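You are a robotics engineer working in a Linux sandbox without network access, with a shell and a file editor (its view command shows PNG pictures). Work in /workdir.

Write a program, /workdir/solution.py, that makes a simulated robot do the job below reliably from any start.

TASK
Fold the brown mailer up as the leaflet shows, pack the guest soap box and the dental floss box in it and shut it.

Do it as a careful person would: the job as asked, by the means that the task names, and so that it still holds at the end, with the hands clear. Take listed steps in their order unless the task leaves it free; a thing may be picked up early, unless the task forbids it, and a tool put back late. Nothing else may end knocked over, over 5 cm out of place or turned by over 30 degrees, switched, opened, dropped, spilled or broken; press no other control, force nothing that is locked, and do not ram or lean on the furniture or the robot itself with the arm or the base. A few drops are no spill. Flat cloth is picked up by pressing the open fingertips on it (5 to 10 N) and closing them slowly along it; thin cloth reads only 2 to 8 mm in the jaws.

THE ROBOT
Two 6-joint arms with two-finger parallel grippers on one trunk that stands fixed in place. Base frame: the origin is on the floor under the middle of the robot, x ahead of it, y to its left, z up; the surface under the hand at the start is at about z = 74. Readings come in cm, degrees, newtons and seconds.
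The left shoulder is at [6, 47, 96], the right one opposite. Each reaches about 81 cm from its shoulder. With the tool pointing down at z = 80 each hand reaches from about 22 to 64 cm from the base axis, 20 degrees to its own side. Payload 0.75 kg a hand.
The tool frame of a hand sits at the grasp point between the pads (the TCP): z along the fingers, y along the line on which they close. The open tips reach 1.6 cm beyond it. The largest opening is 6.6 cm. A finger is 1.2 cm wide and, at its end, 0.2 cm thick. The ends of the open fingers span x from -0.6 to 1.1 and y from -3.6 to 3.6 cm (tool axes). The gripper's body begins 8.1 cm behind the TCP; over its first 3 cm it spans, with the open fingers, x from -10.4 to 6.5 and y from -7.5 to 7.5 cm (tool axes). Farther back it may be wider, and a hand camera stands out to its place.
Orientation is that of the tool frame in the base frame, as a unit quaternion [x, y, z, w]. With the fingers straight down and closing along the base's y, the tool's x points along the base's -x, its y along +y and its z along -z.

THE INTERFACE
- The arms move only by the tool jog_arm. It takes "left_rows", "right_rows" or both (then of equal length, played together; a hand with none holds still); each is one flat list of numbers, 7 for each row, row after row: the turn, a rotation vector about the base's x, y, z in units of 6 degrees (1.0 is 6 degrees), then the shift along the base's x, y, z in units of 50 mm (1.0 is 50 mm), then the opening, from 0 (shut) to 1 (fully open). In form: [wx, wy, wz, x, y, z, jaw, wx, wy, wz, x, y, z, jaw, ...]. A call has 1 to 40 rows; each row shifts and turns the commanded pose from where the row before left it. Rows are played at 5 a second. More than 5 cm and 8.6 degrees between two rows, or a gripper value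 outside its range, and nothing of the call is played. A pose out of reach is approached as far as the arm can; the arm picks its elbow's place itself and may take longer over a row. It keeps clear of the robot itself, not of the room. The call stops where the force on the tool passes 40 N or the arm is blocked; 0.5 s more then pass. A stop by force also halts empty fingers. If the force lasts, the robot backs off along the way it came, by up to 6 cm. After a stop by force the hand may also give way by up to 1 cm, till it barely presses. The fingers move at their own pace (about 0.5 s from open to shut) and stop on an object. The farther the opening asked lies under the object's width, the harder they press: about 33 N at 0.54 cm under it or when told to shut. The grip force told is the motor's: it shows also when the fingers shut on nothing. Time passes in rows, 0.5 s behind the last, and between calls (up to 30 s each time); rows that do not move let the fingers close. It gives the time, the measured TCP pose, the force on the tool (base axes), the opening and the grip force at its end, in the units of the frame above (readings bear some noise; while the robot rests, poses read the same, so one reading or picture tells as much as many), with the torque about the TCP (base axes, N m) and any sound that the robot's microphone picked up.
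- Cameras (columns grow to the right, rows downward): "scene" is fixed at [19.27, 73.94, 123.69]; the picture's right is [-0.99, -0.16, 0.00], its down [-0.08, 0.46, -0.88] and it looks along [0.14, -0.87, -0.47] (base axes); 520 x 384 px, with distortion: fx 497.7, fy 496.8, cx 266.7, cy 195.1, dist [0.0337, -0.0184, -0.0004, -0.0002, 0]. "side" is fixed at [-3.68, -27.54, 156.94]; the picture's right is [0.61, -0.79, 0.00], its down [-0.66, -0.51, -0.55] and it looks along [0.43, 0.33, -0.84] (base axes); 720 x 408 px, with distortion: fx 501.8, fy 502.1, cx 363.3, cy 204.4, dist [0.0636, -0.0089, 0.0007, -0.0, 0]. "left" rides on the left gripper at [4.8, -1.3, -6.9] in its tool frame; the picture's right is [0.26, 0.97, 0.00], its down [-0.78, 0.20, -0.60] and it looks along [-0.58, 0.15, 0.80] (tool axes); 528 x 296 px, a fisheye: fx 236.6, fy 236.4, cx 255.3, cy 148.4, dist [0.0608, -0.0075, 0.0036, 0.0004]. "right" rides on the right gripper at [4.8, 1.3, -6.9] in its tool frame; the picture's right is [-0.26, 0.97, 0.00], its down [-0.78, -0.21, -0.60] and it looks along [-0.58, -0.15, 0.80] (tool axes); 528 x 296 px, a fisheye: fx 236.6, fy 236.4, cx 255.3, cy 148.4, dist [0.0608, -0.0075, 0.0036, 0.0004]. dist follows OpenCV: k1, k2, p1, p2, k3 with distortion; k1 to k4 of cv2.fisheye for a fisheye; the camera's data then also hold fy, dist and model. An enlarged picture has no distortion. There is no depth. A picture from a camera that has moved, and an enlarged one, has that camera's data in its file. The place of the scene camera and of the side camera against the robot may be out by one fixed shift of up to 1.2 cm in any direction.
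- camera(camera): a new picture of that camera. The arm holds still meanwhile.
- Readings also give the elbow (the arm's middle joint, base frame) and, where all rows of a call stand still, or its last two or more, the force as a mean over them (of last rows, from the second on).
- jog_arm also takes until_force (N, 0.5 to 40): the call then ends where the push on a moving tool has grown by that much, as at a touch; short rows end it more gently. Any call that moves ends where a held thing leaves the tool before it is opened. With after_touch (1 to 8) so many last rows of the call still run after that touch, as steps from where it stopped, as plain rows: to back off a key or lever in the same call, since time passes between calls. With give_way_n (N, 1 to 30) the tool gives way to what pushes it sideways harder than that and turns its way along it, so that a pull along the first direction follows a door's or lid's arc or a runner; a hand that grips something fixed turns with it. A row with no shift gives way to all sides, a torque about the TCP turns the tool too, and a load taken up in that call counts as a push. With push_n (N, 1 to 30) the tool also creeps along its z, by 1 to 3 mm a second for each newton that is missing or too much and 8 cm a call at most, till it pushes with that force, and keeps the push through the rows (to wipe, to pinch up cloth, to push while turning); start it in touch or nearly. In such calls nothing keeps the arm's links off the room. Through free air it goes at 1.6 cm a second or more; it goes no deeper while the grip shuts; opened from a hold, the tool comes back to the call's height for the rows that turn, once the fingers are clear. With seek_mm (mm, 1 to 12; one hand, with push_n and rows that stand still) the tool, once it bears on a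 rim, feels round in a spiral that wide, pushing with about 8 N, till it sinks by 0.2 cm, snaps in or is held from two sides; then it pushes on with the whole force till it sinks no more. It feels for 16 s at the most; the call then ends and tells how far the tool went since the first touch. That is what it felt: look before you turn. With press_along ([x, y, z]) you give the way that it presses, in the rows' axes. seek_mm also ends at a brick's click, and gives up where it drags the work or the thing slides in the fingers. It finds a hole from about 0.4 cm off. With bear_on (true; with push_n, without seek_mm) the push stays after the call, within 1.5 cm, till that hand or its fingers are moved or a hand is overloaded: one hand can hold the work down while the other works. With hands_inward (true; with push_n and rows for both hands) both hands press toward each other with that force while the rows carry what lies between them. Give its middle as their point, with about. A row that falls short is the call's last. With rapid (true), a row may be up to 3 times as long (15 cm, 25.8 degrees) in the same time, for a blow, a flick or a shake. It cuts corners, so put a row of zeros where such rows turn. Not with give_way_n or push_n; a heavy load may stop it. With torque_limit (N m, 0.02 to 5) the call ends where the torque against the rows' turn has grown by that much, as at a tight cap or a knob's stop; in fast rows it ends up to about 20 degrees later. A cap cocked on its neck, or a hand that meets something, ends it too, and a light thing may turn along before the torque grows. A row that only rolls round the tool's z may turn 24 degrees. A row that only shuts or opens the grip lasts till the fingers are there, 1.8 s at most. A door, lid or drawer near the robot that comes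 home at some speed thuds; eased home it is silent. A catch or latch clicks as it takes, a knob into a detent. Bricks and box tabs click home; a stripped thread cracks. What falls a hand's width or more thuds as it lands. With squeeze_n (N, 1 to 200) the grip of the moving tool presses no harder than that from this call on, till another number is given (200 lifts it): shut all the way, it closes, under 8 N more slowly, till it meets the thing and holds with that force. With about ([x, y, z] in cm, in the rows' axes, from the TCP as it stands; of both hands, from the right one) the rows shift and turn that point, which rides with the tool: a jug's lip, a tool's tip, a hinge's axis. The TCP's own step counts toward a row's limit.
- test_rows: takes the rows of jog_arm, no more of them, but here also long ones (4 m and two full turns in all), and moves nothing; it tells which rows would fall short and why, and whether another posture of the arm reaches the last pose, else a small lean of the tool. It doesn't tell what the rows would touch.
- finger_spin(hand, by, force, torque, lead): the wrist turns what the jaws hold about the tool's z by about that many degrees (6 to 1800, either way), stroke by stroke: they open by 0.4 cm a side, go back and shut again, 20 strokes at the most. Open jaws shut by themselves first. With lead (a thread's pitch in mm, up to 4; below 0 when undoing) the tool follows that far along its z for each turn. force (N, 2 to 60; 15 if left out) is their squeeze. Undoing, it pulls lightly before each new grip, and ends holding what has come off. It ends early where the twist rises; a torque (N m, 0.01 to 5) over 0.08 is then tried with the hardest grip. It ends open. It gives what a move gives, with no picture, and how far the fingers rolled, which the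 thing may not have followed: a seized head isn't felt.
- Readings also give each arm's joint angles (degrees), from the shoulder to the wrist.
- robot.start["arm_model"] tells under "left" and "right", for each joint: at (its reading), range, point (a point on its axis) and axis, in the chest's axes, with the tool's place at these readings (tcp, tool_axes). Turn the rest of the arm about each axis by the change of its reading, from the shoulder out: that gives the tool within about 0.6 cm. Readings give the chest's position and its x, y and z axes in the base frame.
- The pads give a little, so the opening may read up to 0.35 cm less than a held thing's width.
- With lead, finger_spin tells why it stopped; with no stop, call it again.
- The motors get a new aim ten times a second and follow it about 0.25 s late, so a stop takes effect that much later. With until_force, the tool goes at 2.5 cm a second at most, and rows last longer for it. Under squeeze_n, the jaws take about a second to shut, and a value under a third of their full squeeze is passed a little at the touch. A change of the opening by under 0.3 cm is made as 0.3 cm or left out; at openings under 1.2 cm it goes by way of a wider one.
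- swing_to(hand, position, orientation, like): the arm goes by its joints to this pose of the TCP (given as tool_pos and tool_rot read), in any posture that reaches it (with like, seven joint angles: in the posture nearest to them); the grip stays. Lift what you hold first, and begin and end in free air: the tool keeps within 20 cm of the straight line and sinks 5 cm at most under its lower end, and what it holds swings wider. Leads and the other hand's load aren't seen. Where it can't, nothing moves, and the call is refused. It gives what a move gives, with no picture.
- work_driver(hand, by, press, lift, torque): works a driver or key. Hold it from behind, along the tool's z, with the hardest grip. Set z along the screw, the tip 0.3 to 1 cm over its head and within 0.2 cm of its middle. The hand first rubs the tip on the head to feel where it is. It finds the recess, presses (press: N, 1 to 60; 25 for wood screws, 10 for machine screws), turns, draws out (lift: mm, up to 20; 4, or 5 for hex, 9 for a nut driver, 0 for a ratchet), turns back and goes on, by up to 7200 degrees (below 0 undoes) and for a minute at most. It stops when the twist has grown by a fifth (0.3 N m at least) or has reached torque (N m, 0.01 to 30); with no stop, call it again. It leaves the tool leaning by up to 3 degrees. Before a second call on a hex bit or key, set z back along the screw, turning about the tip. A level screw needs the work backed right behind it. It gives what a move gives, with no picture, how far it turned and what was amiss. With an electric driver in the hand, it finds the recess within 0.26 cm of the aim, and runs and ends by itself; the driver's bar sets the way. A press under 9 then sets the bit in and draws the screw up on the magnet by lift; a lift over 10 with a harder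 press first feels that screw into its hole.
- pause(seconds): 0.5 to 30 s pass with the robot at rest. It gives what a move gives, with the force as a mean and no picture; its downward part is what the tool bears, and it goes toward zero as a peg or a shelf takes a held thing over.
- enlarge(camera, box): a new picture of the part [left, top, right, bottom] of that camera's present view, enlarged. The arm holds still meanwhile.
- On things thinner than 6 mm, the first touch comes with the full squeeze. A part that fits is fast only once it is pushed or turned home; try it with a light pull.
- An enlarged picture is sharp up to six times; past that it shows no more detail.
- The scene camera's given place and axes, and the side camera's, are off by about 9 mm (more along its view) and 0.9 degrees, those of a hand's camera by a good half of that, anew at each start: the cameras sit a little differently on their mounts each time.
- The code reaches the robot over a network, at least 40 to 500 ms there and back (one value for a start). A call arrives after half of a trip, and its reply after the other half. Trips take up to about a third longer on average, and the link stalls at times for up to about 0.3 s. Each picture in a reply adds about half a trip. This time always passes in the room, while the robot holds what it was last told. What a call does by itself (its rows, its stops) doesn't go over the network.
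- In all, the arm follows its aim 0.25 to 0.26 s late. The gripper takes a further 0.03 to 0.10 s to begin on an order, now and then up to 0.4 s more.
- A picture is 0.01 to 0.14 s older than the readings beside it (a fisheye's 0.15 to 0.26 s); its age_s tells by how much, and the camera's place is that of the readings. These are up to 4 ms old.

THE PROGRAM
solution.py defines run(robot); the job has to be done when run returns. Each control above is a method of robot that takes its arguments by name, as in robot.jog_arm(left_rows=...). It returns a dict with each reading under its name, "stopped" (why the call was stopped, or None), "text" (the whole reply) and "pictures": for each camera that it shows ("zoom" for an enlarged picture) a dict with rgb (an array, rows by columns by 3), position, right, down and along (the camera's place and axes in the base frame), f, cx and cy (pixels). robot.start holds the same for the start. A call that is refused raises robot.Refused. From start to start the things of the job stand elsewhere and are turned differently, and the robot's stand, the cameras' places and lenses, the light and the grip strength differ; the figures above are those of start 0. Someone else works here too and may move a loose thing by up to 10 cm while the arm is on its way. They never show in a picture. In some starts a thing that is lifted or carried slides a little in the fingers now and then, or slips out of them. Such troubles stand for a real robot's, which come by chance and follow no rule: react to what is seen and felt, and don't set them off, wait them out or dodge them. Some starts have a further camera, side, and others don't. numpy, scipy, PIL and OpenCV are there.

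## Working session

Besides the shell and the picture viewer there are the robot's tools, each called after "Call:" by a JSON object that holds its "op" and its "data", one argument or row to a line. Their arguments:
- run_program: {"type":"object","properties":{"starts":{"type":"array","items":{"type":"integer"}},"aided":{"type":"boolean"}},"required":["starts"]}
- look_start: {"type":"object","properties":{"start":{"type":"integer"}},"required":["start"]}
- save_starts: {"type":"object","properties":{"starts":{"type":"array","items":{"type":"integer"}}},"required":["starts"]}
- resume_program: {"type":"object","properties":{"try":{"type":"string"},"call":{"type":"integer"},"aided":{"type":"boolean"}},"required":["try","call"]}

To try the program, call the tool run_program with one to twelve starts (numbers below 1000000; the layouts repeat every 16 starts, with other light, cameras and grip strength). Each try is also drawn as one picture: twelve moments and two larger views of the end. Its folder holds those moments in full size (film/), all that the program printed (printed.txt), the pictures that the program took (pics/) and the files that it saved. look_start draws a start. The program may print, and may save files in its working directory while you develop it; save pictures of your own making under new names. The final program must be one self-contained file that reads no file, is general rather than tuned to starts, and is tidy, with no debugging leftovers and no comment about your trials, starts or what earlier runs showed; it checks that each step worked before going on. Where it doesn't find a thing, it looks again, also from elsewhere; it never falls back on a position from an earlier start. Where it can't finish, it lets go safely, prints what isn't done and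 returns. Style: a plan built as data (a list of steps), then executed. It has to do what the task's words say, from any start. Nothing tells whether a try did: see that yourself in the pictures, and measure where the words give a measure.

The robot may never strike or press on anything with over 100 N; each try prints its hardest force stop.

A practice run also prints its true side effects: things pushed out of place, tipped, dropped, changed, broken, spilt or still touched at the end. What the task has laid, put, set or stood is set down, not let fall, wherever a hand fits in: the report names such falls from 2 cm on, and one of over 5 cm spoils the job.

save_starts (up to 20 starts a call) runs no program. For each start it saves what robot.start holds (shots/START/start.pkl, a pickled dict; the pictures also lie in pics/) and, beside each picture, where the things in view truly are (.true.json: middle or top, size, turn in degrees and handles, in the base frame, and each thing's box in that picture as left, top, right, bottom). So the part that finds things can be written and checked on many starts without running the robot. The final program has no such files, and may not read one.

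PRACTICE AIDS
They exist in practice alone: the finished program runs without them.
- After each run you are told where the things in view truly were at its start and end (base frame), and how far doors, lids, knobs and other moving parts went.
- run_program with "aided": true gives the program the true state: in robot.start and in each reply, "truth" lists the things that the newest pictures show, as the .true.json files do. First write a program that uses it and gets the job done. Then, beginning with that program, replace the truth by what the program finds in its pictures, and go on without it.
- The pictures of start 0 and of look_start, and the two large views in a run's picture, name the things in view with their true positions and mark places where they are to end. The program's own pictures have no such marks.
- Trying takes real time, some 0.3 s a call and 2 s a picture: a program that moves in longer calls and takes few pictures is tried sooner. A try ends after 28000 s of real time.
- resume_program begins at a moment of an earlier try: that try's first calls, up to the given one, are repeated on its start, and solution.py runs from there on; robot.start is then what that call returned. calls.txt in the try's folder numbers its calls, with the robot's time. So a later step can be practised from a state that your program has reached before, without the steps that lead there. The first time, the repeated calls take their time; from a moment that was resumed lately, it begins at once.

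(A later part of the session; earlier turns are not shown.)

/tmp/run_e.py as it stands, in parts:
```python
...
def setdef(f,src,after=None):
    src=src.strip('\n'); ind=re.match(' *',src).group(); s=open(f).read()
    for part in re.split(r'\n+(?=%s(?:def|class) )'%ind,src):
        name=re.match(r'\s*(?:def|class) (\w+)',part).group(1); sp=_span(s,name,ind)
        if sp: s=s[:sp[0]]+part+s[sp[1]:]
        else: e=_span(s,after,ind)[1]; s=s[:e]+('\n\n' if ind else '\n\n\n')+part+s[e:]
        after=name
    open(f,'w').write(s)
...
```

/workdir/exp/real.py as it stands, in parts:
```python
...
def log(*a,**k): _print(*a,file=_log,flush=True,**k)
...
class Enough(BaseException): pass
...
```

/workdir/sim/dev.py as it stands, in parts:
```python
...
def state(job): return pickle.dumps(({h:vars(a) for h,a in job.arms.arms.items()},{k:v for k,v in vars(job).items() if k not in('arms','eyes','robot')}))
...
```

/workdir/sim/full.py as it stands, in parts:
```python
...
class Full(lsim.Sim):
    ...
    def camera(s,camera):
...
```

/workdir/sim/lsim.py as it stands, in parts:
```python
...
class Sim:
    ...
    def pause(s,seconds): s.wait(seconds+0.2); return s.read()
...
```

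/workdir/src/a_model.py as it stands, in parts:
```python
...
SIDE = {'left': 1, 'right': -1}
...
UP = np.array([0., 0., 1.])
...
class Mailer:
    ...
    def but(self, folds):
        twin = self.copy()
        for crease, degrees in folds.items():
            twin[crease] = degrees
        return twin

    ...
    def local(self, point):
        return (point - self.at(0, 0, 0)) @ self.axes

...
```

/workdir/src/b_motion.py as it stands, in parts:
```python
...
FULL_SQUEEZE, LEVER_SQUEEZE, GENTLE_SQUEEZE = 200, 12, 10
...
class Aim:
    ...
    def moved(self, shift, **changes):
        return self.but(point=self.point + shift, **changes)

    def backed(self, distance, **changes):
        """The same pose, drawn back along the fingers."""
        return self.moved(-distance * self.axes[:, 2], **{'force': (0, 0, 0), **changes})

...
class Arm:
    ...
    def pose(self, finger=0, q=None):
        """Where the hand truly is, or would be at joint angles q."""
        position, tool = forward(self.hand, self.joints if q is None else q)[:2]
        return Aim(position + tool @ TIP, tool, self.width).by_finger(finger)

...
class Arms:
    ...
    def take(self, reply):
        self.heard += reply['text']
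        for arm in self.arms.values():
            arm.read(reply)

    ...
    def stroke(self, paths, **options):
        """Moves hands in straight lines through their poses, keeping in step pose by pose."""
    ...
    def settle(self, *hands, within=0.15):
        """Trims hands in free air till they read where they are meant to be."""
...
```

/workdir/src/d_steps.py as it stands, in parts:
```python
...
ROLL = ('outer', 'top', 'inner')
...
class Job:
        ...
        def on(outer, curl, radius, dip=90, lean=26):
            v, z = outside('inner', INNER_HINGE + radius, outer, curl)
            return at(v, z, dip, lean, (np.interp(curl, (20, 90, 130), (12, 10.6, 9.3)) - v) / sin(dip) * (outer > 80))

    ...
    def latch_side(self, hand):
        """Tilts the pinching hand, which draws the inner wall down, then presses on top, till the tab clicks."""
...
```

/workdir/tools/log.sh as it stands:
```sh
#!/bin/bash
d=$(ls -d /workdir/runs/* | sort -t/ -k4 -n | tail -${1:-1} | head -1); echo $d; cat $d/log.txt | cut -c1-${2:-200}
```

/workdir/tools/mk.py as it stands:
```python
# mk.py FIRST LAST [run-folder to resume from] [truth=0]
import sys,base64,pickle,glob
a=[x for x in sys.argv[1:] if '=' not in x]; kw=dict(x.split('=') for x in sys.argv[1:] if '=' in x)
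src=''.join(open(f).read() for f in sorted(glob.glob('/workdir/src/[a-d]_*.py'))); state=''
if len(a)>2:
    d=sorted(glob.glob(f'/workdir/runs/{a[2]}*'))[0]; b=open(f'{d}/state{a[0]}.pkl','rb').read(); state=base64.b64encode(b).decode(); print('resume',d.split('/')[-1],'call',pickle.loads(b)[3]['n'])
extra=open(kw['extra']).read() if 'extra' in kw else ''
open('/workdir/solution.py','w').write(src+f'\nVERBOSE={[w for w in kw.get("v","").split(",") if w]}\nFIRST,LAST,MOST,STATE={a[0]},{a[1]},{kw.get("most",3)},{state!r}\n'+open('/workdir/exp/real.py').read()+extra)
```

View /workdir/view/a.png

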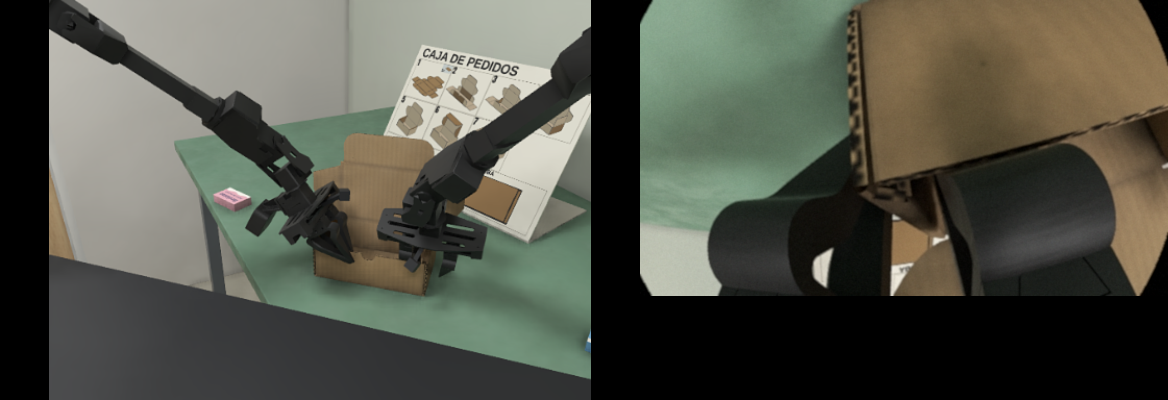

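```bash
cd /workdir && cat > exp/x_drag.py <<'EOF'

def _latch(self,hand):
    at=partial(self.over_side,hand); A=self.arms; a=A[hand]; spy=A.robot
    def rep(tag):
        r=spy.pause(seconds=0.5); spy.camera(camera=hand); t=spy.true; A.take(r)
        log(tag,'tip',self.mailer.local(a.pose(-SIDE[hand]).point),'F',a.force.round(),'w',a.width,'gf',r[hand+'_gripper_force'],*[round(t[hand+' '+n],1) for n in ROLL],t.state[:3],spy.things['brown mailer']['tilt']); spy.fresh=set()
    try:
        rep('pinch')
        A.stroke({hand:[at(8.0,2,opening=2.2,finger=0,rows=3),at(8.0,3.7,opening=2.2,finger=0,rows=3)]}); rep('up')
        a.squeeze=10; p=at(8.5,3.7,finger=0,rows=3)
        A.stroke({hand:[p,p]}); rep('shut')
        for sq in(10,7,5,3.5):
            a.squeeze=sq
            A.stroke({hand:[at(8.5,2,finger=0,force=-5*UP,rows=4)]}); rep('sq%.1f'%sq)
        a.squeeze=200
        A.stroke({hand:[at(8,2,finger=0,opening=2.2,rows=4)]}); rep('open')
    finally: raise Enough()
Job.latch_side=_latch
EOF
export OMP_NUM_THREADS=1; python3 tools/mk.py 26 23 064_start3 extra=exp/x_drag.py
```

```text
resume 064_start3 call 404
```

Call:
{"op": "resume_program", "data": {
  "try": "064_start3",
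  "call": 404,
  "aided": true
}}

```text
start 3: the program ran to its end; ended at 819 s after 29 calls; force stops 0; side effects: order box front is still touched; picture: runs/071_start3/film.png
truly, at the start (base frame, cm): brown mailer middle [43.6, 0.8, 74.1], turned -157.0 degrees; guest soap box middle [67.2, 34.4, 74.9], turned 73.0 degrees; brown mailer inside top [43.8, 0.5, 74.3], turned -157.0 degrees; dental floss box middle [26.8, -20.0, 74.8], turned -71.0 degrees; brown mailer right back ear middle [36.8, -10.6, 74.1], turned to 0.0 degrees (shut 90.0, open 0.0); brown mailer right wall top middle [29.8, -5.0, 74.1], turned to -0.0 degrees (shut 90.0, open 0.0); brown mailer right outer wall middle [32.8, -3.7, 74.1], turned to -0.0 degrees (shut 90.0, open 0.0); brown mailer right inner wall middle [26.9, -6.2, 74.1], turned to -0.0 degrees (shut 90.0, open 0.0); brown mailer right lid wing middle [40.8, -17.7, 74.1], turned to 0.0 degrees (shut 90.0, open 0.0); brown mailer back wall middle [46.8, -6.6, 74.1], turned to -0.0 degrees (shut 90.0, open 0.0); brown mailer right front ear middle [30.7, 3.9, 74.1], turned to -0.0 degrees (shut 90.0, open 0.0); brown mailer lid middle [49.8, -13.9, 74.1], turned to -0.0 degrees (shut 90.0, open 0.0); brown mailer front wall middle [40.5, 8.2, 74.1], turned to 0.0 degrees (shut 90.0, open 0.0); brown mailer left front ear middle [50.4, 12.3, 74.1], turned to -0.0 degrees (shut 90.0, open 0.0); brown mailer tuck flap middle [52.8, -20.8, 74.1], turned to -0.0 degrees (shut 90.0, open 0.0); brown mailer left back ear middle [56.6, -2.3, 74.1], turned to 0.0 degrees (shut 90.0, open 0.0)
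truly, at the end (base frame, cm): brown mailer middle [42.9, -2.6, 74.2], turned -88.0 degrees; guest soap box middle [56.0, 31.7, 74.9], turned 68.0 degrees; brown mailer inside top [43.3, -2.5, 74.3], turned -88.0 degrees; dental floss box middle [34.9, -36.5, 74.8], turned -103.0 degrees; brown mailer right front ear middle [40.2, -11.2, 76.9], turned to 89.4 degrees (shut 90.0, open 0.0); brown mailer right inner wall middle [43.1, -10.7, 77.2], turned to 96.9 degrees (shut 90.0, open 0.0); brown mailer right outer wall middle [43.1, -11.4, 77.1], turned to 89.6 degrees (shut 90.0, open 0.0); brown mailer right wall top middle [43.1, -11.1, 80.0], turned to 82.3 degrees (shut 90.0, open 0.0); brown mailer front wall middle [37.7, -2.7, 77.0], turned to 89.8 degrees (shut 90.0, open 0.0); brown mailer right back ear middle [46.1, -11.0, 76.9], turned to 89.4 degrees (shut 90.0, open 0.0); brown mailer left front ear middle [39.7, 5.9, 76.9], turned to 89.4 degrees (shut 90.0, open 0.0); brown mailer left inner wall middle [42.6, 5.6, 77.2], turned to 97.3 degrees (shut 90.0, open 0.0); brown mailer left wall top middle [42.6, 6.0, 80.0], turned to 81.9 degrees (shut 90.0, open 0.0); brown mailer left outer wall middle [42.6, 6.3, 77.1], turned to 89.6 degrees (shut 90.0, open 0.0); brown mailer right lid wing middle [48.5, -12.2, 85.0], turned to 0.1 degrees (shut 90.0, open 0.0); brown mailer back wall middle [48.1, -2.4, 77.1], turned to 89.3 degrees (shut 90.0, open 0.0)
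truly, parts that move: brown mailer right back ear turns from 90 (shut) to 0 (open) degrees: 0 at the start, 0 to 89.5 on the way, 89.4 at the end; brown mailer right wall top turns from 90 (shut) to 0 (open) degrees: -0 at the start, -0 to 82.8 on the way, 82.3 at the end; brown mailer right outer wall turns from 90 (shut) to 0 (open) degrees: -0 at the start, -0 to 90 on the way, 89.6 at the end; brown mailer right inner wall turns from 90 (shut) to 0 (open) degrees: -0 at the start, -0 to 110.4 on the way, 96.9 at the end; brown mailer right lid wing turns from 90 (shut) to 0 (open) degrees: 0 at the start, 0 to 0.1 on the way, 0.1 at the end; brown mailer back wall turns from 90 (shut) to 0 (open) degrees: -0 at the start, -0 to 89.3 on the way, 89.3 at the end; brown mailer right front ear turns from 90 (shut) to 0 (open) degrees: -0 at the start, -0 to 89.5 on the way, 89.4 at the end; brown mailer lid turns from 90 (shut) to 0 (open) degrees: -0 at the start, -0.5 to -0 on the way, -0.5 at the end
```

```bash
cd /workdir && tools/log.sh 1 200
```

```text
/workdir/runs/071_start3
pinch tip [-0.58 -7.87  1.78] F [4. 6. 4.] w 0.89 gf 19.6 89.9 71.1 109.1 [42.9 -2.5  2. ] 0
up tip [-0.98 -6.94  3.55] F [ 1.  1. -6.] w 2.18 gf 0.1 89.8 69.7 108.6 [42.9 -2.5  2. ] 0
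shut tip [-1.17 -7.92  3.6 ] F [ 6.  7. -0.] w 0.86 gf 16.3 90.0 69.7 110.4 [42.9 -2.6  2. ] 0
   TXT call 419 heard: click
sq10.0 tip [-0.98 -7.92  2.42] F [-2. -3. 15.] w 0.89 gf 9.8 89.6 82.8 97.6 [42.9 -2.6  2. ] 0
sq7.0 tip [-0.97 -7.89  2.24] F [-1.  0. 12.] w 0.89 gf 7.8 89.6 82.8 97.6 [42.9 -2.6  2. ] 0
sq5.0 tip [-1.   -7.89  2.08] F [2. 3. 9.] w 0.92 gf 5.8 89.6 82.8 97.6 [42.9 -2.6  2. ] 0
sq3.5 tip [-1.   -7.89  2.08] F [0. 3. 9.] w 0.92 gf 5.5 89.6 82.8 97.6 [42.9 -2.6  2. ] 0
open tip [-0.99 -6.9   2.04] F [-4. -6.  3.] w 2.18 gf 0.1 89.6 82.3 96.9 [42.9 -2.6  2. ] 0
```

```bash
cd /workdir && tools/e <<'EOF'
sub(D,"on(90, 142, 4.4, 86), on(90, 152, 5.2)]","on(90, 142, 4.4, 86), on(90, 152, 4.6)]")
sub(D,"pinch = at(8.5, 0.9, finger=0, rows=5)","pinch = at(8.5, 1.7, finger=0, rows=4)")
sub(D,"on(90, 165, 5.3)","on(90, 165, 4.3)")
setdef(D,'''    def latch_side(self, hand):
        """Slides the pinching fingers down a rolled side, then presses on its top, till the tab clicks."""
        at, arm = partial(self.over_side, hand, finger=0, rows=3), self.arms[hand]
        self.arms.stroke({hand: [at(8, z, opening=2.2) for z in (2, 3.7)]})
        arm.squeeze = SLIDING_SQUEEZE
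        self.arms.stroke({hand: 2 * [at(8.5, 3.7)] + 2 * [at(8.5, 2, force=-6 * UP, rows=4)]})
        arm.squeeze = FULL_SQUEEZE
        self.arms.stroke({hand: [at(8, 2.2, opening=2.2), at(8, 2.2, opening=2.2).backed(5.8)]})
        if 'click' not in self.arms.heard:
            over = at(8.25, 7.3, opening=0.35)
            self.arms.stroke({hand: [over]})
            self.arms.settle(hand)
            press = over.moved(-1.2 * UP, force=-15 * UP, rows=2)
            self.arms.stroke({hand: [press, press.but(rows=4), over]})
        self.secured[hand] = 'click' in self.arms.heard
        self.arms.stroke({hand: [at(12, 11, 80, pace=3, rows=1)]})
''')
sub(B,'FULL_SQUEEZE, LEVER_SQUEEZE, GENTLE_SQUEEZE = 200, 12, 10','FULL_SQUEEZE, GENTLE_SQUEEZE, SLIDING_SQUEEZE = 200, 10, 8')
EOF
sed -n 130,241p src/a_model.py
```

```text
            corners((1.8, 6.6), (lens - 1.2, lens + 1.2), (-9.6, -7.1)),
            corners((-12, -3.8), (-2.2, 2.2), (-13.5, -9.8)),
            corners((-4, 3.1), (-2.4, 2.4), (-17, -8.1))]


# ---------------------------------------------------------------- the mailer

CARD = 0.3
HALF_DEPTH, HALF_WIDTH = 5.15, 8.82
EAR_HINGE, WING_HINGE, INNER_HINGE = 8.49, 7.68, 15.31
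LID_HINGE, TUCK_HINGE = 10.95, 20.88


def blank_panels():
    """Each panel's parent, hinge and outline as it lies in the flat blank."""
    def mirrored(half):
        return half + [(u, -v) for u, v in half[::-1]]

    table = [('bottom', None, (0, 0), (1, 0), mirrored([(-5.15, 8.82), (5.15, 8.82)])),
             ('front', 'bottom', (-5.15, 0), (-1, 0), mirrored([(-10.9, 8.49), (-5.15, 8.49)])),
             ('back', 'bottom', (5.15, 0), (1, 0), mirrored([(5.15, 8.49), (10.95, 8.49)])),
             ('lid', 'back', (10.95, 0), (1, 0), mirrored([(10.95, 7.68), (20.88, 7.68)])),
             ('tuck', 'lid', (20.88, 0), (1, 0),
              mirrored([(20.88, 7.24), (23.8, 7.24), (24.93, 6.94), (25.75, 6.1), (26.04, 5.0)]))]
    ear = [(5.47, 8.49), (5.47, 12.8), (5.88, 13.2), (9.17, 13.2), (10.62, 10.8), (10.78, 8.49)]
    wing = [(11.28, 7.68), (11.38, 8.55), (11.72, 9.35), (12.3, 10.18), (13.15, 11.0), (14.2, 11.8),
            (15.45, 12.58), (18.55, 12.58), (20.27, 7.68)]
    outer = [(-5.15, 8.82), (-5.29, 9.4), (-5.29, 14.63), (5.29, 14.63), (5.29, 9.4), (5.15, 8.82)]
    for side, s in SIDE.items():
        for name, parent, outline in [
                ('back ear', 'back', ear), ('front ear', 'front', [(-u, v) for u, v in ear]),
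                ('wing', 'lid', wing), ('outer', 'bottom', outer),
                ('top', side + ' outer', [(-4.9, 14.63), (-4.9, 15.31), (4.9, 15.31), (4.9, 14.63)]),
                ('inner', side + ' top', [(-4.9, 15.31), (-4.57, 20.85), (4.57, 20.85), (4.9, 15.31)])]:
            table.append((f'{side} {name}', parent, (0, s * outline[0][1]), (0, s), [(u, s * v) for u, v in outline]))
    panels = {}
    for name, parent, pivot, outward, outline in table:
        outline = np.array(outline, float)
        if cv2.contourArea(outline.astype(np.float32), oriented=True) < 0:
            outline = outline[::-1]
        panels[name] = dict(parent=parent, pivot=vec(*pivot, CARD / 2), axis=vec(outward[1], -outward[0], 0),
                            outline=outline)
    return panels


PANELS = blank_panels()
CREASES = list(PANELS)[1:]


class Mailer:
    """Where the mailer lies and how far each crease is folded: x, y, heading, then the creases."""

    def __init__(self, x, y, heading):
        self.state = np.r_[x, y, heading, np.zeros(len(CREASES))]

    def __getitem__(self, crease):
        return self.state[3 + CREASES.index(crease)]

    def __setitem__(self, crease, degrees):
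        self.state[3 + CREASES.index(crease)] = degrees

    def copy(self):
        twin = Mailer(0, 0, 0)
        twin.state = self.state.copy()
        return twin

    def but(self, folds):
        twin = self.copy()
        for crease, degrees in folds.items():
            twin[crease] = degrees
        return twin

    @property
    def axes(self):
        return rot_z(self.state[2])

    def at(self, u, v, z):
        """A point of the mailer's frame in the base frame."""
        return vec(*self.state[:2], TABLE) + self.axes @ vec(u, v, z)

    def local(self, point):
        return (point - self.at(0, 0, 0)) @ self.axes

    def frames(self):
        """For each panel, the rotation and shift that take its flat points to where they are."""
        frames = {'bottom': (self.axes, self.at(0, 0, 0))}
        for name, degrees in zip(CREASES, self.state[3:]):
            panel = PANELS[name]
            axes, shift = frames[panel['parent']]
            own = axes @ turn(panel['axis'], degrees)
            frames[name] = (own, shift + (axes - own) @ panel['pivot'])
        return frames

    def point(self, panel, u, v, z=CARD / 2):
        """Where a point of the flat blank is now."""
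        axes, shift = self.frames()[panel]
        return axes @ vec(u, v, z) + shift


# ---------------------------------------------------------------- the goods

GOODS = {'guest soap box': vec(6.8, 4.4, 1.8), 'dental floss box': vec(5.2, 4.0, 1.7)}


class Good:
    """One of the small boxes: the middle of its underside, and the heading of its long side."""

    def __init__(self, name, place, heading):
        self.name, self.size, self.place, self.heading = name, GOODS[name], vec(*place), heading

    def corners(self):
        return (corners((-0.5, 0.5), (-0.5, 0.5), (0, 1)) * self.size) @ rot_z(self.heading).T + self.place
```

```bash
cd /workdir && ls tools sim exp; grep -v " aim " runs/064_start0/log.txt | cut -c1-170; echo; grep -v " aim " runs/064_start3/log.txt | cut -c1-170 | head -70
```

```text
exp:
base0.py
creep.py
d_steps_old1.py
e1.py
e2.py
e3.py
e4.py
e5.py
e6.py
fits.pkl
geo.py
jl.py
kin.py
real.py
x.py
x1.py
x10.py
x2.py
x3.py
x4.py
x5.py
x6.py
x7.py
x8.py
x9.py
x_drag.py
x_pinch.py

sim:
con.py
dev.py
full.py
lsim.py
snap1.pkl
snap10.pkl
snap11.pkl
snap12.pkl
snap13.pkl
snap14.pkl
snap15.pkl
snap16.pkl
snap17.pkl
snap18.pkl
snap19.pkl
snap2.pkl
snap20.pkl
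snap21.pkl
snap22.pkl
snap23.pkl
snap3.pkl
snap4.pkl
snap5.pkl
snap6.pkl
snap7.pkl
snap8.pkl
snap9.pkl
tk.py
tks.py

tools:
calfit.py
cam.py
e
ed.py
flatfit.py
log.sh
margins.py
mk.py
post.py
servo.py
servo2.py
servo3.py
sheet.py
sides.py
summ.py
v.py
   cal [ 27.43   3.13 -25.57] err [-0.27 -0.07 -0.57] share 0.78
#1 [0] find mailer t37 c41 M 27.5 3.1 -25.6 |  
#2 [1] slide guest soap box aside t56 c55 M 27.5 3.1 -25.6 |  [43. 34.] 
#3 [2] slide dental floss box aside t76 c70 M 27.5 3.1 -25.6 |  [ 27.7 -25. ] UNDONE
#4 [2] slide dental floss box aside t94 c84 M 27.5 3.1 -25.6 |  [ 29.8 -27.5] UNDONE
#5 [2] slide dental floss box aside t113 c99 M 27.5 3.1 -25.6 |  [ 35.3 -33.7] 
#6 [3] line mailer up t126 c108 M 30.0 0.6 -8.0 |  UNDONE
#7 [3] line mailer up t138 c116 M 30.8 0.1 -1.4 |  
#8 [4] lift left back ear t166 c135 M 31.0 0.4 -1.3 | lbe=16 
#9 [5] lift right back ear t197 c155 M 31.0 0.1 -1.8 | rbe=18 
#10 [6] lift back wall t237 c174 M 30.5 0.1 -0.5 | back=24 lid=5 lbe=27 rbe=26 
#11 [7] stand back wall up t273 c185 M 40.9 -0.1 -0.8 | back=86 lbe=-12 lw=4 rbe=-10 
#12 [9] lift left front ear t314 c205 M 41.1 0.2 -0.8 | lfe=17 
#13 [10] lift right front ear t355 c225 M 41.1 0.1 -0.5 | lid=1 rfe=16 
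#14 [11] lift front wall t390 c239 M 41.7 0.7 -0.9 | front=27 back=82 lfe=24 rfe=25 
#15 [12] stand front wall up t428 c250 M 40.6 0.0 -0.7 | front=86 lfe=-12 rfe=-13 
#16 [14] turn right front ear in t466 c271 M 40.8 0.0 0.1 | front=82 rfe=86 
#17 [15] turn right back ear in t491 c281 M 40.8 -0.0 0.1 | back=87 rbe=86 
#18 [16] lift right side t512 c291 M 40.8 -0.1 -0.2 | lw=1 ro=5 
#19 [17] turn left front ear in t553 c312 M 41.0 0.4 -1.5 | lfe=85 
#20 [18] turn left back ear in t578 c323 M 41.0 0.4 -1.5 | lbe=84 
#21 [19] lift left side t601 c334 M 41.0 0.4 -1.8 |  UNDONE
#22 [19] lift left side t622 c344 M 41.0 0.5 -1.3 | lo=10 lt=4 li=4 
#23 [20] raise left side t659 c363 M 40.6 0.0 -1.0 | front=86 lo=43 
   TXT call 374 heard: click
      err M -0.4 -0.3 -0.4 | lfe=-9 share 0.71
#24 [21] roll left side in t695 c379 M 40.7 -0.0 -1.4 | lfe=81 lo=91 lt=90 li=90 
      err M -0.3 -0.3 0.4 | lbe=-8 lfe=-9 share 0.60
      err M -0.4 -0.3 0.6 | lbe=-8 lfe=-9 share 0.70
#25 [22] raise right side t736 c398 M 40.5 -0.0 -0.4 | front=90 ro=44 
   TXT call 409 heard: click
#26 [23] roll right side in t772 c414 M 40.6 0.0 -0.3 | lbe=89 lfe=89 ro=89 rt=89 ri=89 
#27 [24] pack guest soap box t827 c448 M 40.8 0.0 -0.9 |  [41.2  2.6] 
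      spot none dental floss box [41.2  2.7 74.3]
#28 [25] pack dental floss box t869 c476 M 40.8 0.0 -1.1 |  [41.2 -2.5] 
#29 [26] bend tuck flap t903 c494 M 41.0 -0.1 0.2 | tuck=62 
#30 [27] bend right wing t925 c503 M 41.0 -0.1 0.5 | rw=47 
#31 [28] square right wing t949 c513 M 41.0 -0.2 0.9 | rw=95 
      err M -0.3 -0.2 0.1 | rw=-7 share 0.73
#32 [29] bend left wing t989 c533 M 41.1 0.1 0.1 | lw=47 
      err M -0.3 -0.2 -0.0 | rw=-8 share 0.72
#33 [30] square left wing t1013 c542 M 41.1 0.1 -0.0 | lw=97 
      err M -0.3 -0.3 -0.2 | rw=-7 share 0.74
#34 [31] lower lid t1040 c553 M 40.5 0.1 3.8 | back=92 lid=37 
      err M -0.3 -0.2 -0.0 | rw=-7 share 0.89
#35 [32] tuck flap in t1070 c566 M 40.7 0.2 3.0 | lid=85 tuck=93 
      err M -0.3 -0.2 -0.5 | rw=-7 share 0.65
#36 [33] press lid shut t1092 c575 M 40.6 0.0 1.5 | lid=120 
LEFT []

   cal [ 44.4    0.52 -67.99] err [ 0.8  -0.28 -0.99] share 0.82
      err M 0.8 -0.3 -0.9 |  share 0.75
#1 [0] find mailer t40 c41 M 44.4 0.5 -67.9 |  
      spot [68.2 33.8] err [ 1.  -0.6] -2
      spot [56.9 31.2] err [ 0.9 -0.5] 0
      err M 0.8 -0.3 -0.9 |  share 0.76
#2 [1] slide guest soap box aside t61 c56 M 44.4 0.5 -67.9 |  [56.9 31.2] 
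      err M 0.8 -0.3 -1.0 |  share 0.76
#3 [2] slide dental floss box aside t82 c70 M 44.4 0.5 -68.0 |  [ 35.1 -36.7] 
      err M 0.7 -0.3 -0.7 |  share 0.81
#4 [3] line mailer up t96 c79 M 45.5 0.7 -28.7 |  UNDONE
      err M 0.8 -0.3 -0.7 |  share 0.85
#5 [3] line mailer up t109 c88 M 44.1 -0.5 -5.7 |  UNDONE
      err M 0.7 -0.3 -0.8 |  share 0.84
#6 [3] line mailer up t121 c97 M 44.1 -0.6 -1.8 |  
      err M 0.8 -0.4 -0.6 |  share 0.86
      err M 0.8 -0.4 -0.3 |  share 0.87
#7 [4] lift left back ear t152 c117 M 44.2 -0.6 -1.3 | lbe=10 
      err M 0.9 -0.2 -1.0 |  share 0.80
      err M 0.8 -0.2 -1.2 |  share 0.81
#8 [5] lift right back ear t185 c138 M 44.2 -0.6 -2.2 | rbe=10 
      err M 0.8 -0.3 -0.7 |  share 0.84
      err M 0.8 -0.3 -0.6 |  share 0.79
#9 [6] lift back wall t221 c154 M 43.4 -0.9 -2.6 | back=24 lid=5 lbe=26 rbe=24 ri=4 
      err M 0.9 -0.4 -1.1 |  share 0.72
#10 [7] stand back wall up t264 c169 M 44.0 -2.9 -0.1 | back=85 lid=1 lbe=-9 rbe=-9 
      err M 0.9 -0.4 -1.2 |  share 0.72
      err M 0.9 -0.4 -1.3 |  share 0.67
#11 [9] lift left front ear t306 c189 M 44.1 -2.7 -0.3 | lfe=14 
      err M 0.9 -0.4 -1.1 |  share 0.70
      err M 0.9 -0.5 -0.6 |  share 0.67
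#12 [10] lift right front ear t348 c209 M 44.1 -3.4 -0.6 | rfe=16 
      err M 0.9 -0.4 -0.7 |  share 0.69
      err M 0.9 -0.4 -0.6 |  share 0.69
#13 [11] lift front wall t384 c224 M 44.6 -3.6 1.4 | front=27 back=81 lfe=23 li=4 rfe=22 
      err M 0.9 -0.3 -1.4 |  share 0.72
#14 [12] stand front wall up t423 c236 M 43.8 -3.1 -1.4 | front=86 lfe=-12 rfe=-12 
      err M 1.0 -0.5 -1.5 |  share 0.59
      err M 1.0 -0.5 -0.5 |  share 0.62
#15 [14] turn right front ear in t462 c257 M 44.1 -3.3 -0.5 | front=82 rfe=85 
      err M 1.0 -0.5 -0.5 |  share 0.56
#16 [15] turn right back ear in t487 c268 M 44.1 -3.3 -0.5 | rbe=86 
      err M 0.9 -0.5 -0.8 |  share 0.54
#17 [16] lift right side t510 c279 M 44.1 -3.4 -0.8 | back=85 UNDONE
      err M 1.0 -0.5 -1.1 |  share 0.55
#18 [16] lift right side t530 c287 M 44.1 -3.5 -1.1 | ro=5 
      err M 0.9 -0.4 -0.8 |  share 0.67
      err M 0.9 -0.4 -1.4 |  share 0.64
#19 [17] turn left front ear in t569 c307 M 43.9 -3.0 -1.4 | lfe=84 
      err M 0.9 -0.4 -1.4 |  share 0.58
#20 [18] turn left back ear in t594 c318 M 43.9 -3.0 -1.4 | lbe=87 
      err M 0.8 -0.4 -1.1 |  share 0.59
#21 [19] lift left side t618 c330 M 43.8 -2.9 -1.1 |  UNDONE
      err M 0.7 -0.3 -0.7 |  share 0.56
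#22 [19] lift left side t638 c339 M 43.8 -2.8 -0.7 |  UNDONE
      err M 0.7 -0.4 -1.3 |  share 0.60
#23 [19] lift left side t659 c349 M 43.7 -2.9 -0.3 |  
      err M 0.8 -0.4 -1.3 |  share 0.67
      err M 0.7 -0.3 -1.5 |  share 0.67
#24 [20] raise left side t698 c369 M 43.4 -3.0 -0.5 | front=86 lbe=80 lo=42 lt=4 li=8 
   TXT call 379 heard: click
      err M 0.6 -0.5 -0.8 | lfe=-10 lt=8 li=-7 share 0.67
#25 [21] roll left side in t735 c384 M 43.4 -3.2 -0.8 | lfe=79 lo=88 lt=90 li=90 
      err M 0.8 -0.4 -1.4 | lbe=-11 lfe=-10 lt=8 li=-7 share 0.51
      err M 0.8 -0.5 -1.2 | lbe=-11 lfe=-10 lt=8 li=-7 share 0.56
#26 [22] raise right side t778 c404 M 43.6 -3.2 -0.2 | ro=45 ri=-1 
      err M 0.7 -0.6 -1.4 | lbe=-11 lfe=-10 lt=8 li=-7 rt=20 ri=-17 share 0.48
#27 [23] roll right side in t818 c420 M 43.6 -3.2 0.6 | back=88 ro=94 rt=90 ri=90 UNDONE
      err M 0.7 -0.6 -1.3 | lbe=-11 lfe=-10 lt=8 li=-7 rt=20 ri=-17 share 0.48
#28 [23] roll right side in t848 c434 M 43.6 -3.2 0.7 |  UNDONE
```

```bash
cd /workdir && tools/e <<'EOF'
sub(V,"names, settings = [part], np.arange(0, 131, 4 if 'ear' in part or 'wing' in part else 2.5)[:, None]","""step = 4 if 'ear' in part or 'wing' in part else 2.5
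        names, settings = [part], np.arange(0, 93 if part == 'lid' else 131, step)[:, None]""")
EOF
cat > tools/odd.sh <<'EOF'
#!/bin/bash
# odd.sh RUNPREFIX : only the anomalies of each try
for d in /workdir/runs/$1*; do echo "== $(basename $d)"; if [ -f $d/log.txt ]; then grep "UNDONE\|STOP\|!!\|TXT\|LEFT\|Error\|File \| cal " $d/log.txt | grep -v "heard: click" | cut -c1-${2:-150}; grep "^#" $d/log.txt | tail -1 | cut -c1-150; else cut -c1-${2:-200} $d/printed.txt; fi; done
EOF
chmod +x tools/odd.sh; export OMP_NUM_THREADS=1; python3 tools/margins.py 21; python3 tools/mk.py 0 99 most=10
```

```text
(no output)
```

Call:
{"op": "run_program", "data": {
  "starts": [2,4,5,7],
  "aided": true
}}

```text
start 2: the program ran to its end; ended at 1006 s after 539 calls; force stops 0; side effects: none; picture: runs/072_start2/film.png
truly, at the start (base frame, cm): brown mailer middle [34.9, -9.3, 74.1], turned -129.0 degrees; guest soap box middle [39.8, 27.1, 74.9], turned 152.0 degrees; brown mailer inside top [35.2, -9.6, 74.3], turned -129.0 degrees; dental floss box middle [32.8, -36.1, 74.8], turned 81.0 degrees; brown mailer left front ear middle [35.6, 4.0, 74.1], turned to -0.0 degrees (shut 90.0, open 0.0); brown mailer left outer wall middle [42.3, -0.2, 74.1], turned to -0.0 degrees (shut 90.0, open 0.0); brown mailer left wall top middle [44.4, 2.3, 74.1], turned to -0.0 degrees (shut 90.0, open 0.0); brown mailer left inner wall middle [46.4, 4.7, 74.1], turned to -0.0 degrees (shut 90.0, open 0.0); brown mailer front wall middle [28.7, -4.2, 74.1], turned to 0.0 degrees (shut 90.0, open 0.0); brown mailer right lid wing middle [41.0, -27.0, 74.1], turned to 0.0 degrees (shut 90.0, open 0.0); brown mailer right back ear middle [34.2, -22.6,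 74.1], turned to 0.0 degrees (shut 90.0, open 0.0); brown mailer lid middle [47.2, -19.4, 74.1], turned to -0.0 degrees (shut 90.0, open 0.0); brown mailer left back ear middle [47.8, -6.0, 74.1], turned to 0.0 degrees (shut 90.0, open 0.0); brown mailer tuck flap middle [53.0, -24.2, 74.1], turned to -0.0 degrees (shut 90.0, open 0.0); brown mailer back wall middle [41.1, -14.4, 74.1], turned to -0.0 degrees (shut 90.0, open 0.0); brown mailer right outer wall middle [27.4, -18.4, 74.1], turned to -0.0 degrees (shut 90.0, open 0.0)
truly, at the end (base frame, cm): brown mailer middle [40.6, 0.6, 74.1], turned -83.0 degrees; guest soap box middle [40.7, 3.3, 75.2], turned 8.0 degrees; brown mailer inside top [41.0, 0.6, 74.3], turned -83.0 degrees; dental floss box middle [41.7, -2.2, 75.1], turned -173.0 degrees; brown mailer left wall top middle [39.5, 9.0, 79.9], turned to 94.3 degrees (shut 90.0, open 0.0); brown mailer right wall top middle [41.7, -7.9, 80.0], turned to 87.7 degrees (shut 90.0, open 0.0); brown mailer left outer wall middle [39.4, 9.3, 77.1], turned to 89.5 degrees (shut 90.0, open 0.0); brown mailer left front ear middle [36.6, 8.6, 76.9], turned to 89.4 degrees (shut 90.0, open 0.0); brown mailer right outer wall middle [41.7, -8.2, 77.1], turned to 89.5 degrees (shut 90.0, open 0.0); brown mailer left inner wall middle [39.5, 8.6, 77.1], turned to 85.0 degrees (shut 90.0, open 0.0); brown mailer left lid wing middle [39.7, 8.0, 77.6], turned to 96.0 degrees (shut 90.0, open 0.0); brown mailer right front ear middle [38.7, -8.3, 76.9], turned to 89.4 degrees (shut 90.0, open 0.0); brown mailer right inner wall middle [41.6, -7.5, 77.2], turned to 91.5 degrees (shut 90.0, open 0.0); brown mailer right lid wing middle [41.6, -6.8, 77.6], turned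 to 96.3 degrees (shut 90.0, open 0.0); brown mailer left back ear middle [42.3, 9.4, 76.9], turned to 89.5 degrees (shut 90.0, open 0.0); brown mailer right back ear middle [44.5, -7.5, 76.9], turned to 89.5 degrees (shut 90.0, open 0.0)
truly, parts that move: brown mailer left front ear turns from 90 (shut) to 0 (open) degrees: -0 at the start, -38.3 to 149.7 on the way, 89.4 at the end; brown mailer left outer wall turns from 90 (shut) to 0 (open) degrees: -0 at the start, -0 to 90.4 on the way, 89.5 at the end; brown mailer left wall top turns from 90 (shut) to 0 (open) degrees: -0 at the start, -0 to 94.4 on the way, 94.3 at the end; brown mailer left inner wall turns from 90 (shut) to 0 (open) degrees: -0 at the start, -0 to 109.9 on the way, 85 at the end; brown mailer front wall turns from 90 (shut) to 0 (open) degrees: 0 at the start, 0 to 150.6 on the way, 89.3 at the end; brown mailer right lid wing turns from 90 (shut) to 0 (open) degrees: 0 at the start, 0 to 165.1 on the way, 96.3 at the end; brown mailer right back ear turns from 90 (shut) to 0 (open) degrees: 0 at the start, -37 to 145.2 on the way, 89.5 at the end; brown mailer lid turns from 90 (shut) to 0 (open) degrees: -0 at the start, -1.2 to 91.5 on the way, 91.5 at the end

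start 4: the program ran to its end; ended at 1019 s after 548 calls; force stops 0; side effects: none; picture: runs/072_start4/film.png
truly, at the start (base frame, cm): brown mailer middle [28.0, -10.1, 74.1], turned -110.0 degrees; guest soap box middle [40.8, 23.8, 74.9], turned 154.0 degrees; brown mailer inside top [28.3, -10.2, 74.3], turned -110.0 degrees; dental floss box middle [49.5, -33.3, 74.8], turned -31.0 degrees; brown mailer right lid wing middle [39.6, -24.8, 74.1], turned to 0.0 degrees (shut 90.0, open 0.0); brown mailer right back ear middle [31.7, -22.9, 74.1], turned to 0.0 degrees (shut 90.0, open 0.0); brown mailer right wall top middle [22.8, -24.2, 74.1], turned to -0.0 degrees (shut 90.0, open 0.0); brown mailer right inner wall middle [21.7, -27.1, 74.1], turned to -0.0 degrees (shut 90.0, open 0.0); brown mailer left front ear middle [24.2, 2.7, 74.1], turned to -0.0 degrees (shut 90.0, open 0.0); brown mailer right outer wall middle [23.9, -21.1, 74.1], turned to -0.0 degrees (shut 90.0, open 0.0); brown mailer left wall top middle [33.1, 4.0, 74.1], turned to -0.0 degrees (shut 90.0, open 0.0); brown mailer left inner wall middle [34.2, 6.9, 74.1], turned to -0.0 degrees (shut 90.0, open 0.0); brown mailer left outer wall middle [32.0, 0.9, 74.1], turned to -0.0 degrees (shut 90.0, open 0.0); brown mailer lid middle [42.9, -15.6, 74.1], turned to -0.0 degrees (shut 90.0, open 0.0); brown mailer back wall middle [35.5, -12.9, 74.1], turned to -0.0 degrees (shut 90.0, open 0.0); brown mailer left back ear middle [39.1, -2.7, 74.1], turned to 0.0 degrees (shut 90.0, open 0.0)
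truly, at the end (base frame, cm): brown mailer middle [39.7, -0.4, 74.2], turned -84.0 degrees; guest soap box middle [39.9, 2.4, 75.2], turned 5.0 degrees; brown mailer inside top [40.1, -0.4, 74.3], turned -84.0 degrees; dental floss box middle [40.6, -3.2, 75.2], turned -175.0 degrees; brown mailer right wall top middle [40.6, -8.9, 79.9], turned to 94.9 degrees (shut 90.0, open 0.0); brown mailer left wall top middle [38.9, 8.1, 79.9], turned to 94.6 degrees (shut 90.0, open 0.0); brown mailer right outer wall middle [40.6, -9.2, 77.1], turned to 89.5 degrees (shut 90.0, open 0.0); brown mailer right front ear middle [37.6, -9.2, 76.9], turned to 89.4 degrees (shut 90.0, open 0.0); brown mailer right inner wall middle [40.5, -8.5, 77.1], turned to 84.3 degrees (shut 90.0, open 0.0); brown mailer right lid wing middle [40.6, -7.8, 77.6], turned to 96.6 degrees (shut 90.0, open 0.0); brown mailer left outer wall middle [38.9, 8.4, 77.1], turned to 89.5 degrees (shut 90.0, open 0.0); brown mailer left front ear middle [36.0, 7.8, 76.9], turned to 89.4 degrees (shut 90.0, open 0.0); brown mailer right back ear middle [43.4, -8.6, 76.9], turned to 89.5 degrees (shut 90.0, open 0.0); brown mailer left lid wing middle [39.1, 7.1, 77.6], turned to 93.8 degrees (shut 90.0, open 0.0); brown mailer left inner wall middle [39.0, 7.7, 77.1], turned to 84.7 degrees (shut 90.0, open 0.0); brown mailer left back ear middle [41.8, 8.3, 76.9], turned to 89.5 degrees (shut 90.0, open 0.0)
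truly, parts that move: brown mailer right lid wing turns from 90 (shut) to 0 (open) degrees: 0 at the start, 0 to 164.4 on the way, 96.6 at the end; brown mailer right back ear turns from 90 (shut) to 0 (open) degrees: 0 at the start, -36.5 to 150.1 on the way, 89.5 at the end; brown mailer right wall top turns from 90 (shut) to 0 (open) degrees: -0 at the start, -0 to 95.1 on the way, 94.9 at the end; brown mailer right inner wall turns from 90 (shut) to 0 (open) degrees: -0 at the start, -0 to 108.1 on the way, 84.3 at the end; brown mailer left front ear turns from 90 (shut) to 0 (open) degrees: -0 at the start, -38.9 to 152.6 on the way, 89.4 at the end; brown mailer right outer wall turns from 90 (shut) to 0 (open) degrees: -0 at the start, -0 to 90.3 on the way, 89.5 at the end; brown mailer left wall top turns from 90 (shut) to 0 (open) degrees: -0 at the start, -0 to 94.7 on the way, 94.6 at the end; brown mailer left inner wall turns from 90 (shut) to 0 (open) degrees: -0 at the start, -0 to 110.7 on the way, 84.7 at the end
Trouble with "pack the dental floss box": the dental floss box is not where it was

start 5: the program ran to its end; ended at 1227 s after 588 calls; force stops 0; side effects: none; picture: runs/072_start5/film.png
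truly, at the start (base frame, cm): brown mailer middle [33.5, 3.7, 74.1], turned -78.0 degrees; guest soap box middle [43.1, 23.4, 74.9], turned 89.0 degrees; brown mailer inside top [33.9, 3.8, 74.3], turned -78.0 degrees; dental floss box middle [38.7, -28.7, 74.8], turned 28.0 degrees; brown mailer right wall top middle [36.6, -11.0, 74.1], turned to -0.0 degrees (shut 90.0, open 0.0); brown mailer right outer wall middle [35.9, -7.8, 74.1], turned to -0.0 degrees (shut 90.0, open 0.0); brown mailer right inner wall middle [37.3, -14.1, 74.1], turned to -0.0 degrees (shut 90.0, open 0.0); brown mailer right front ear middle [28.0, -8.5, 74.1], turned to -0.0 degrees (shut 90.0, open 0.0); brown mailer right back ear middle [43.5, -5.2, 74.1], turned to 0.0 degrees (shut 90.0, open 0.0); brown mailer left outer wall middle [31.0, 15.2, 74.1], turned to -0.0 degrees (shut 90.0, open 0.0); brown mailer left wall top middle [30.4, 18.3, 74.1], turned to -0.0 degrees (shut 90.0, open 0.0); brown mailer left back ear middle [39.0, 15.8, 74.1], turned to 0.0 degrees (shut 90.0, open 0.0); brown mailer left inner wall middle [29.7, 21.4, 74.1], turned to -0.0 degrees (shut 90.0, open 0.0); brown mailer left front ear middle [23.5, 12.5, 74.1], turned to -0.0 degrees (shut 90.0, open 0.0); brown mailer front wall middle [25.6, 2.0, 74.1], turned to 0.0 degrees (shut 90.0, open 0.0); brown mailer back wall middle [41.4, 5.3, 74.1], turned to -0.0 degrees (shut 90.0, open 0.0)
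truly, at the end (base frame, cm): brown mailer middle [41.2, 0.1, 74.1], turned -91.0 degrees; guest soap box middle [41.9, 2.8, 75.2], turned 0.0 degrees; dental floss box middle [41.7, -2.7, 75.1], turned 180.0 degrees; brown mailer right wall top middle [41.1, -8.4, 79.9], turned to 94.5 degrees (shut 90.0, open 0.0); brown mailer left wall top middle [41.3, 8.6, 79.9], turned to 94.4 degrees (shut 90.0, open 0.0); brown mailer right outer wall middle [41.1, -8.8, 77.1], turned to 89.5 degrees (shut 90.0, open 0.0); brown mailer left outer wall middle [41.3, 8.9, 77.1], turned to 89.5 degrees (shut 90.0, open 0.0); brown mailer left front ear middle [38.4, 8.6, 76.9], turned to 89.4 degrees (shut 90.0, open 0.0); brown mailer right inner wall middle [41.1, -8.0, 77.1], turned to 84.8 degrees (shut 90.0, open 0.0); brown mailer right lid wing middle [41.3, -7.3, 77.6], turned to 97.1 degrees (shut 90.0, open 0.0); brown mailer left inner wall middle [41.3, 8.2, 77.1], turned to 84.8 degrees (shut 90.0, open 0.0); brown mailer left lid wing middle [41.4, 7.5, 77.6], turned to 98.1 degrees (shut 90.0, open 0.0); brown mailer left back ear middle [44.2, 8.6, 76.9], turned to 89.5 degrees (shut 90.0, open 0.0); brown mailer lid middle [41.3, 0.1, 79.7], turned to 91.5 degrees (shut 90.0, open 0.0); brown mailer front wall middle [36.0, 0.2, 77.0], turned to 89.3 degrees (shut 90.0, open 0.0); brown mailer tuck flap middle [36.3, 0.1, 76.9], turned to 88.0 degrees (shut 90.0, open 0.0)
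truly, parts that move: brown mailer right wall top turns from 90 (shut) to 0 (open) degrees: -0 at the start, -0 to 94.5 on the way, 94.5 at the end; brown mailer right outer wall turns from 90 (shut) to 0 (open) degrees: -0 at the start, -0 to 90.4 on the way, 89.5 at the end; brown mailer right inner wall turns from 90 (shut) to 0 (open) degrees: -0 at the start, -0 to 109.4 on the way, 84.8 at the end; brown mailer right front ear turns from 90 (shut) to 0 (open) degrees: -0 at the start, -39.4 to 145.9 on the way, 89.4 at the end; brown mailer right back ear turns from 90 (shut) to 0 (open) degrees: 0 at the start, -37.6 to 148 on the way, 89.5 at the end; brown mailer left outer wall turns from 90 (shut) to 0 (open) degrees: -0 at the start, -0 to 90.4 on the way, 89.5 at the end; brown mailer left wall top turns from 90 (shut) to 0 (open) degrees: -0 at the start, -0 to 94.5 on the way, 94.4 at the end; brown mailer left back ear turns from 90 (shut) to 0 (open) degrees: 0 at the start, -38.7 to 147.7 on the way, 89.5 at the end

start 7: the program ran to its end; ended at 1013 s after 544 calls; force stops 0; side effects: none; picture: runs/072_start7/film.png
truly, at the start (base frame, cm): brown mailer middle [30.2, -1.9, 74.1], turned -87.0 degrees; guest soap box middle [42.1, 24.3, 74.9], turned -28.0 degrees; brown mailer inside top [30.6, -1.8, 74.3], turned -87.0 degrees; dental floss box middle [35.5, -29.1, 74.8], turned 166.0 degrees; brown mailer right outer wall middle [30.8, -13.6, 74.1], turned to -0.0 degrees (shut 90.0, open 0.0); brown mailer right wall top middle [30.9, -16.8, 74.1], turned to -0.0 degrees (shut 90.0, open 0.0); brown mailer right back ear middle [38.6, -12.2, 74.1], turned to 0.0 degrees (shut 90.0, open 0.0); brown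 mailer right inner wall middle [31.1, -20.0, 74.1], turned to -0.0 degrees (shut 90.0, open 0.0); brown mailer right front ear middle [22.8, -13.0, 74.1], turned to -0.0 degrees (shut 90.0, open 0.0); brown mailer back wall middle [38.3, -1.5, 74.1], turned to -0.0 degrees (shut 90.0, open 0.0); brown mailer right lid wing middle [46.7, -10.9, 74.1], turned to 0.0 degrees (shut 90.0, open 0.0); brown mailer front wall middle [22.2, -2.2, 74.1], turned to 0.0 degrees (shut 90.0, open 0.0); brown mailer left wall top middle [29.5, 13.1, 74.1], turned to -0.0 degrees (shut 90.0, open 0.0); brown mailer left inner wall middle [29.4, 16.3, 74.1], turned to -0.0 degrees (shut 90.0, open 0.0); brown mailer left outer wall middle [29.7, 9.9, 74.1], turned to -0.0 degrees (shut 90.0, open 0.0); brown mailer lid middle [46.2, -1.1, 74.1], turned to -0.0 degrees (shut 90.0, open 0.0)
truly, at the end (base frame, cm): brown mailer middle [40.2, 0.1, 74.1], turned -89.0 degrees; guest soap box middle [40.9, 3.0, 75.2], turned -178.0 degrees; brown mailer inside top [40.6, 0.1, 74.3], turned -89.0 degrees; brown mailer right wall top middle [40.4, -8.4, 79.9], turned to 94.2 degrees (shut 90.0, open 0.0); brown mailer left wall top middle [40.0, 8.6, 79.9], turned to 94.3 degrees (shut 90.0, open 0.0); brown mailer right outer wall middle [40.5, -8.7, 77.1], turned to 89.5 degrees (shut 90.0, open 0.0); brown mailer right front ear middle [37.5, -8.5, 76.9], turned to 89.4 degrees (shut 90.0, open 0.0); brown mailer left outer wall middle [40.0, 9.0, 77.1], turned to 89.5 degrees (shut 90.0, open 0.0); brown mailer right inner wall middle [40.4, -8.0, 77.1], turned to 85.0 degrees (shut 90.0, open 0.0); brown mailer right lid wing middle [40.5, -7.4, 77.6], turned to 95.7 degrees (shut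 90.0, open 0.0); brown mailer left front ear middle [37.1, 8.6, 76.9], turned to 89.4 degrees (shut 90.0, open 0.0); brown mailer left inner wall middle [40.1, 8.3, 77.1], turned to 84.9 degrees (shut 90.0, open 0.0); brown mailer left lid wing middle [40.2, 7.6, 77.6], turned to 96.9 degrees (shut 90.0, open 0.0); brown mailer right back ear middle [43.3, -8.3, 76.9], turned to 89.5 degrees (shut 90.0, open 0.0); brown mailer left back ear middle [42.9, 8.7, 76.9], turned to 89.5 degrees (shut 90.0, open 0.0); brown mailer lid middle [40.3, 0.1, 79.7], turned to 91.5 degrees (shut 90.0, open 0.0)
truly, parts that move: brown mailer right outer wall turns from 90 (shut) to 0 (open) degrees: -0 at the start, -0 to 90.5 on the way, 89.5 at the end; brown mailer right wall top turns from 90 (shut) to 0 (open) degrees: -0 at the start, -0 to 94.2 on the way, 94.2 at the end; brown mailer right back ear turns from 90 (shut) to 0 (open) degrees: 0 at the start, -34 to 148.3 on the way, 89.5 at the end; brown mailer right inner wall turns from 90 (shut) to 0 (open) degrees: -0 at the start, -0 to 110.2 on the way, 85 at the end; brown mailer right front ear turns from 90 (shut) to 0 (open) degrees: -0 at the start, -35.1 to 144.7 on the way, 89.4 at the end; brown mailer back wall turns from 90 (shut) to 0 (open) degrees: -0 at the start, -0 to 91.1 on the way, 91 at the end; brown mailer right lid wing turns from 90 (shut) to 0 (open) degrees: 0 at the start, 0 to 164.8 on the way, 95.7 at the end; brown mailer front wall turns from 90 (shut) to 0 (open) degrees: 0 at the start, 0 to 149.5 on the way, 89.5 at the end
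```

```bash
cd /workdir; tools/odd.sh 072
```

```text
== 072_start2
   cal [ 34.95  -9.48 -38.86] err [ 0.05 -0.18  0.14] share 0.85
#3 [3] line mailer up t67 c65 M 33.7 -1.3 -10.4 |  UNDONE
#18 [19] lift left side t534 c298 M 40.8 0.4 1.6 |  UNDONE
LEFT []
#33 [33] press lid shut t1006 c539 M 40.6 0.4 6.8 | lid=91 
== 072_start4
   cal [ 28.54 -10.25 -20.36] err [ 0.54 -0.15 -0.36] share 0.86
!! Trouble with "pack the dental floss box": the dental floss box is not where it was
#23 [25] pack dental floss box t748 c411 M 41.1 -0.3 0.5 |  [ 49.9 -33.5] UNDONE
LEFT []
#32 [33] press lid shut t1018 c548 M 40.4 -0.6 5.1 |  
== 072_start5
   cal [33.35  3.51 12.05] err [-0.15 -0.19  0.05] share 0.87
#3 [2] slide dental floss box aside t90 c70 M 33.4 3.6 12.0 |  [ 38.6 -28.8] UNDONE
#22 [21] roll left side in t758 c377 M 40.8 0.3 -1.0 | lfe=82 lo=48 lt=42 li=60 UNDONE
LEFT []
#35 [33] press lid shut t1226 c588 M 41.3 -0.2 0.3 |  
== 072_start7
   cal [30.38 -1.61  2.84] err [ 0.18  0.29 -0.16] share 0.84
#15 [16] lift right side t441 c251 M 40.9 -0.3 -0.2 | lid=0 UNDONE
#19 [19] lift left side t543 c302 M 40.9 0.2 -1.2 | lt=4 li=4 UNDONE
LEFT []
#34 [33] press lid shut t1013 c544 M 40.3 0.4 1.8 |  
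```

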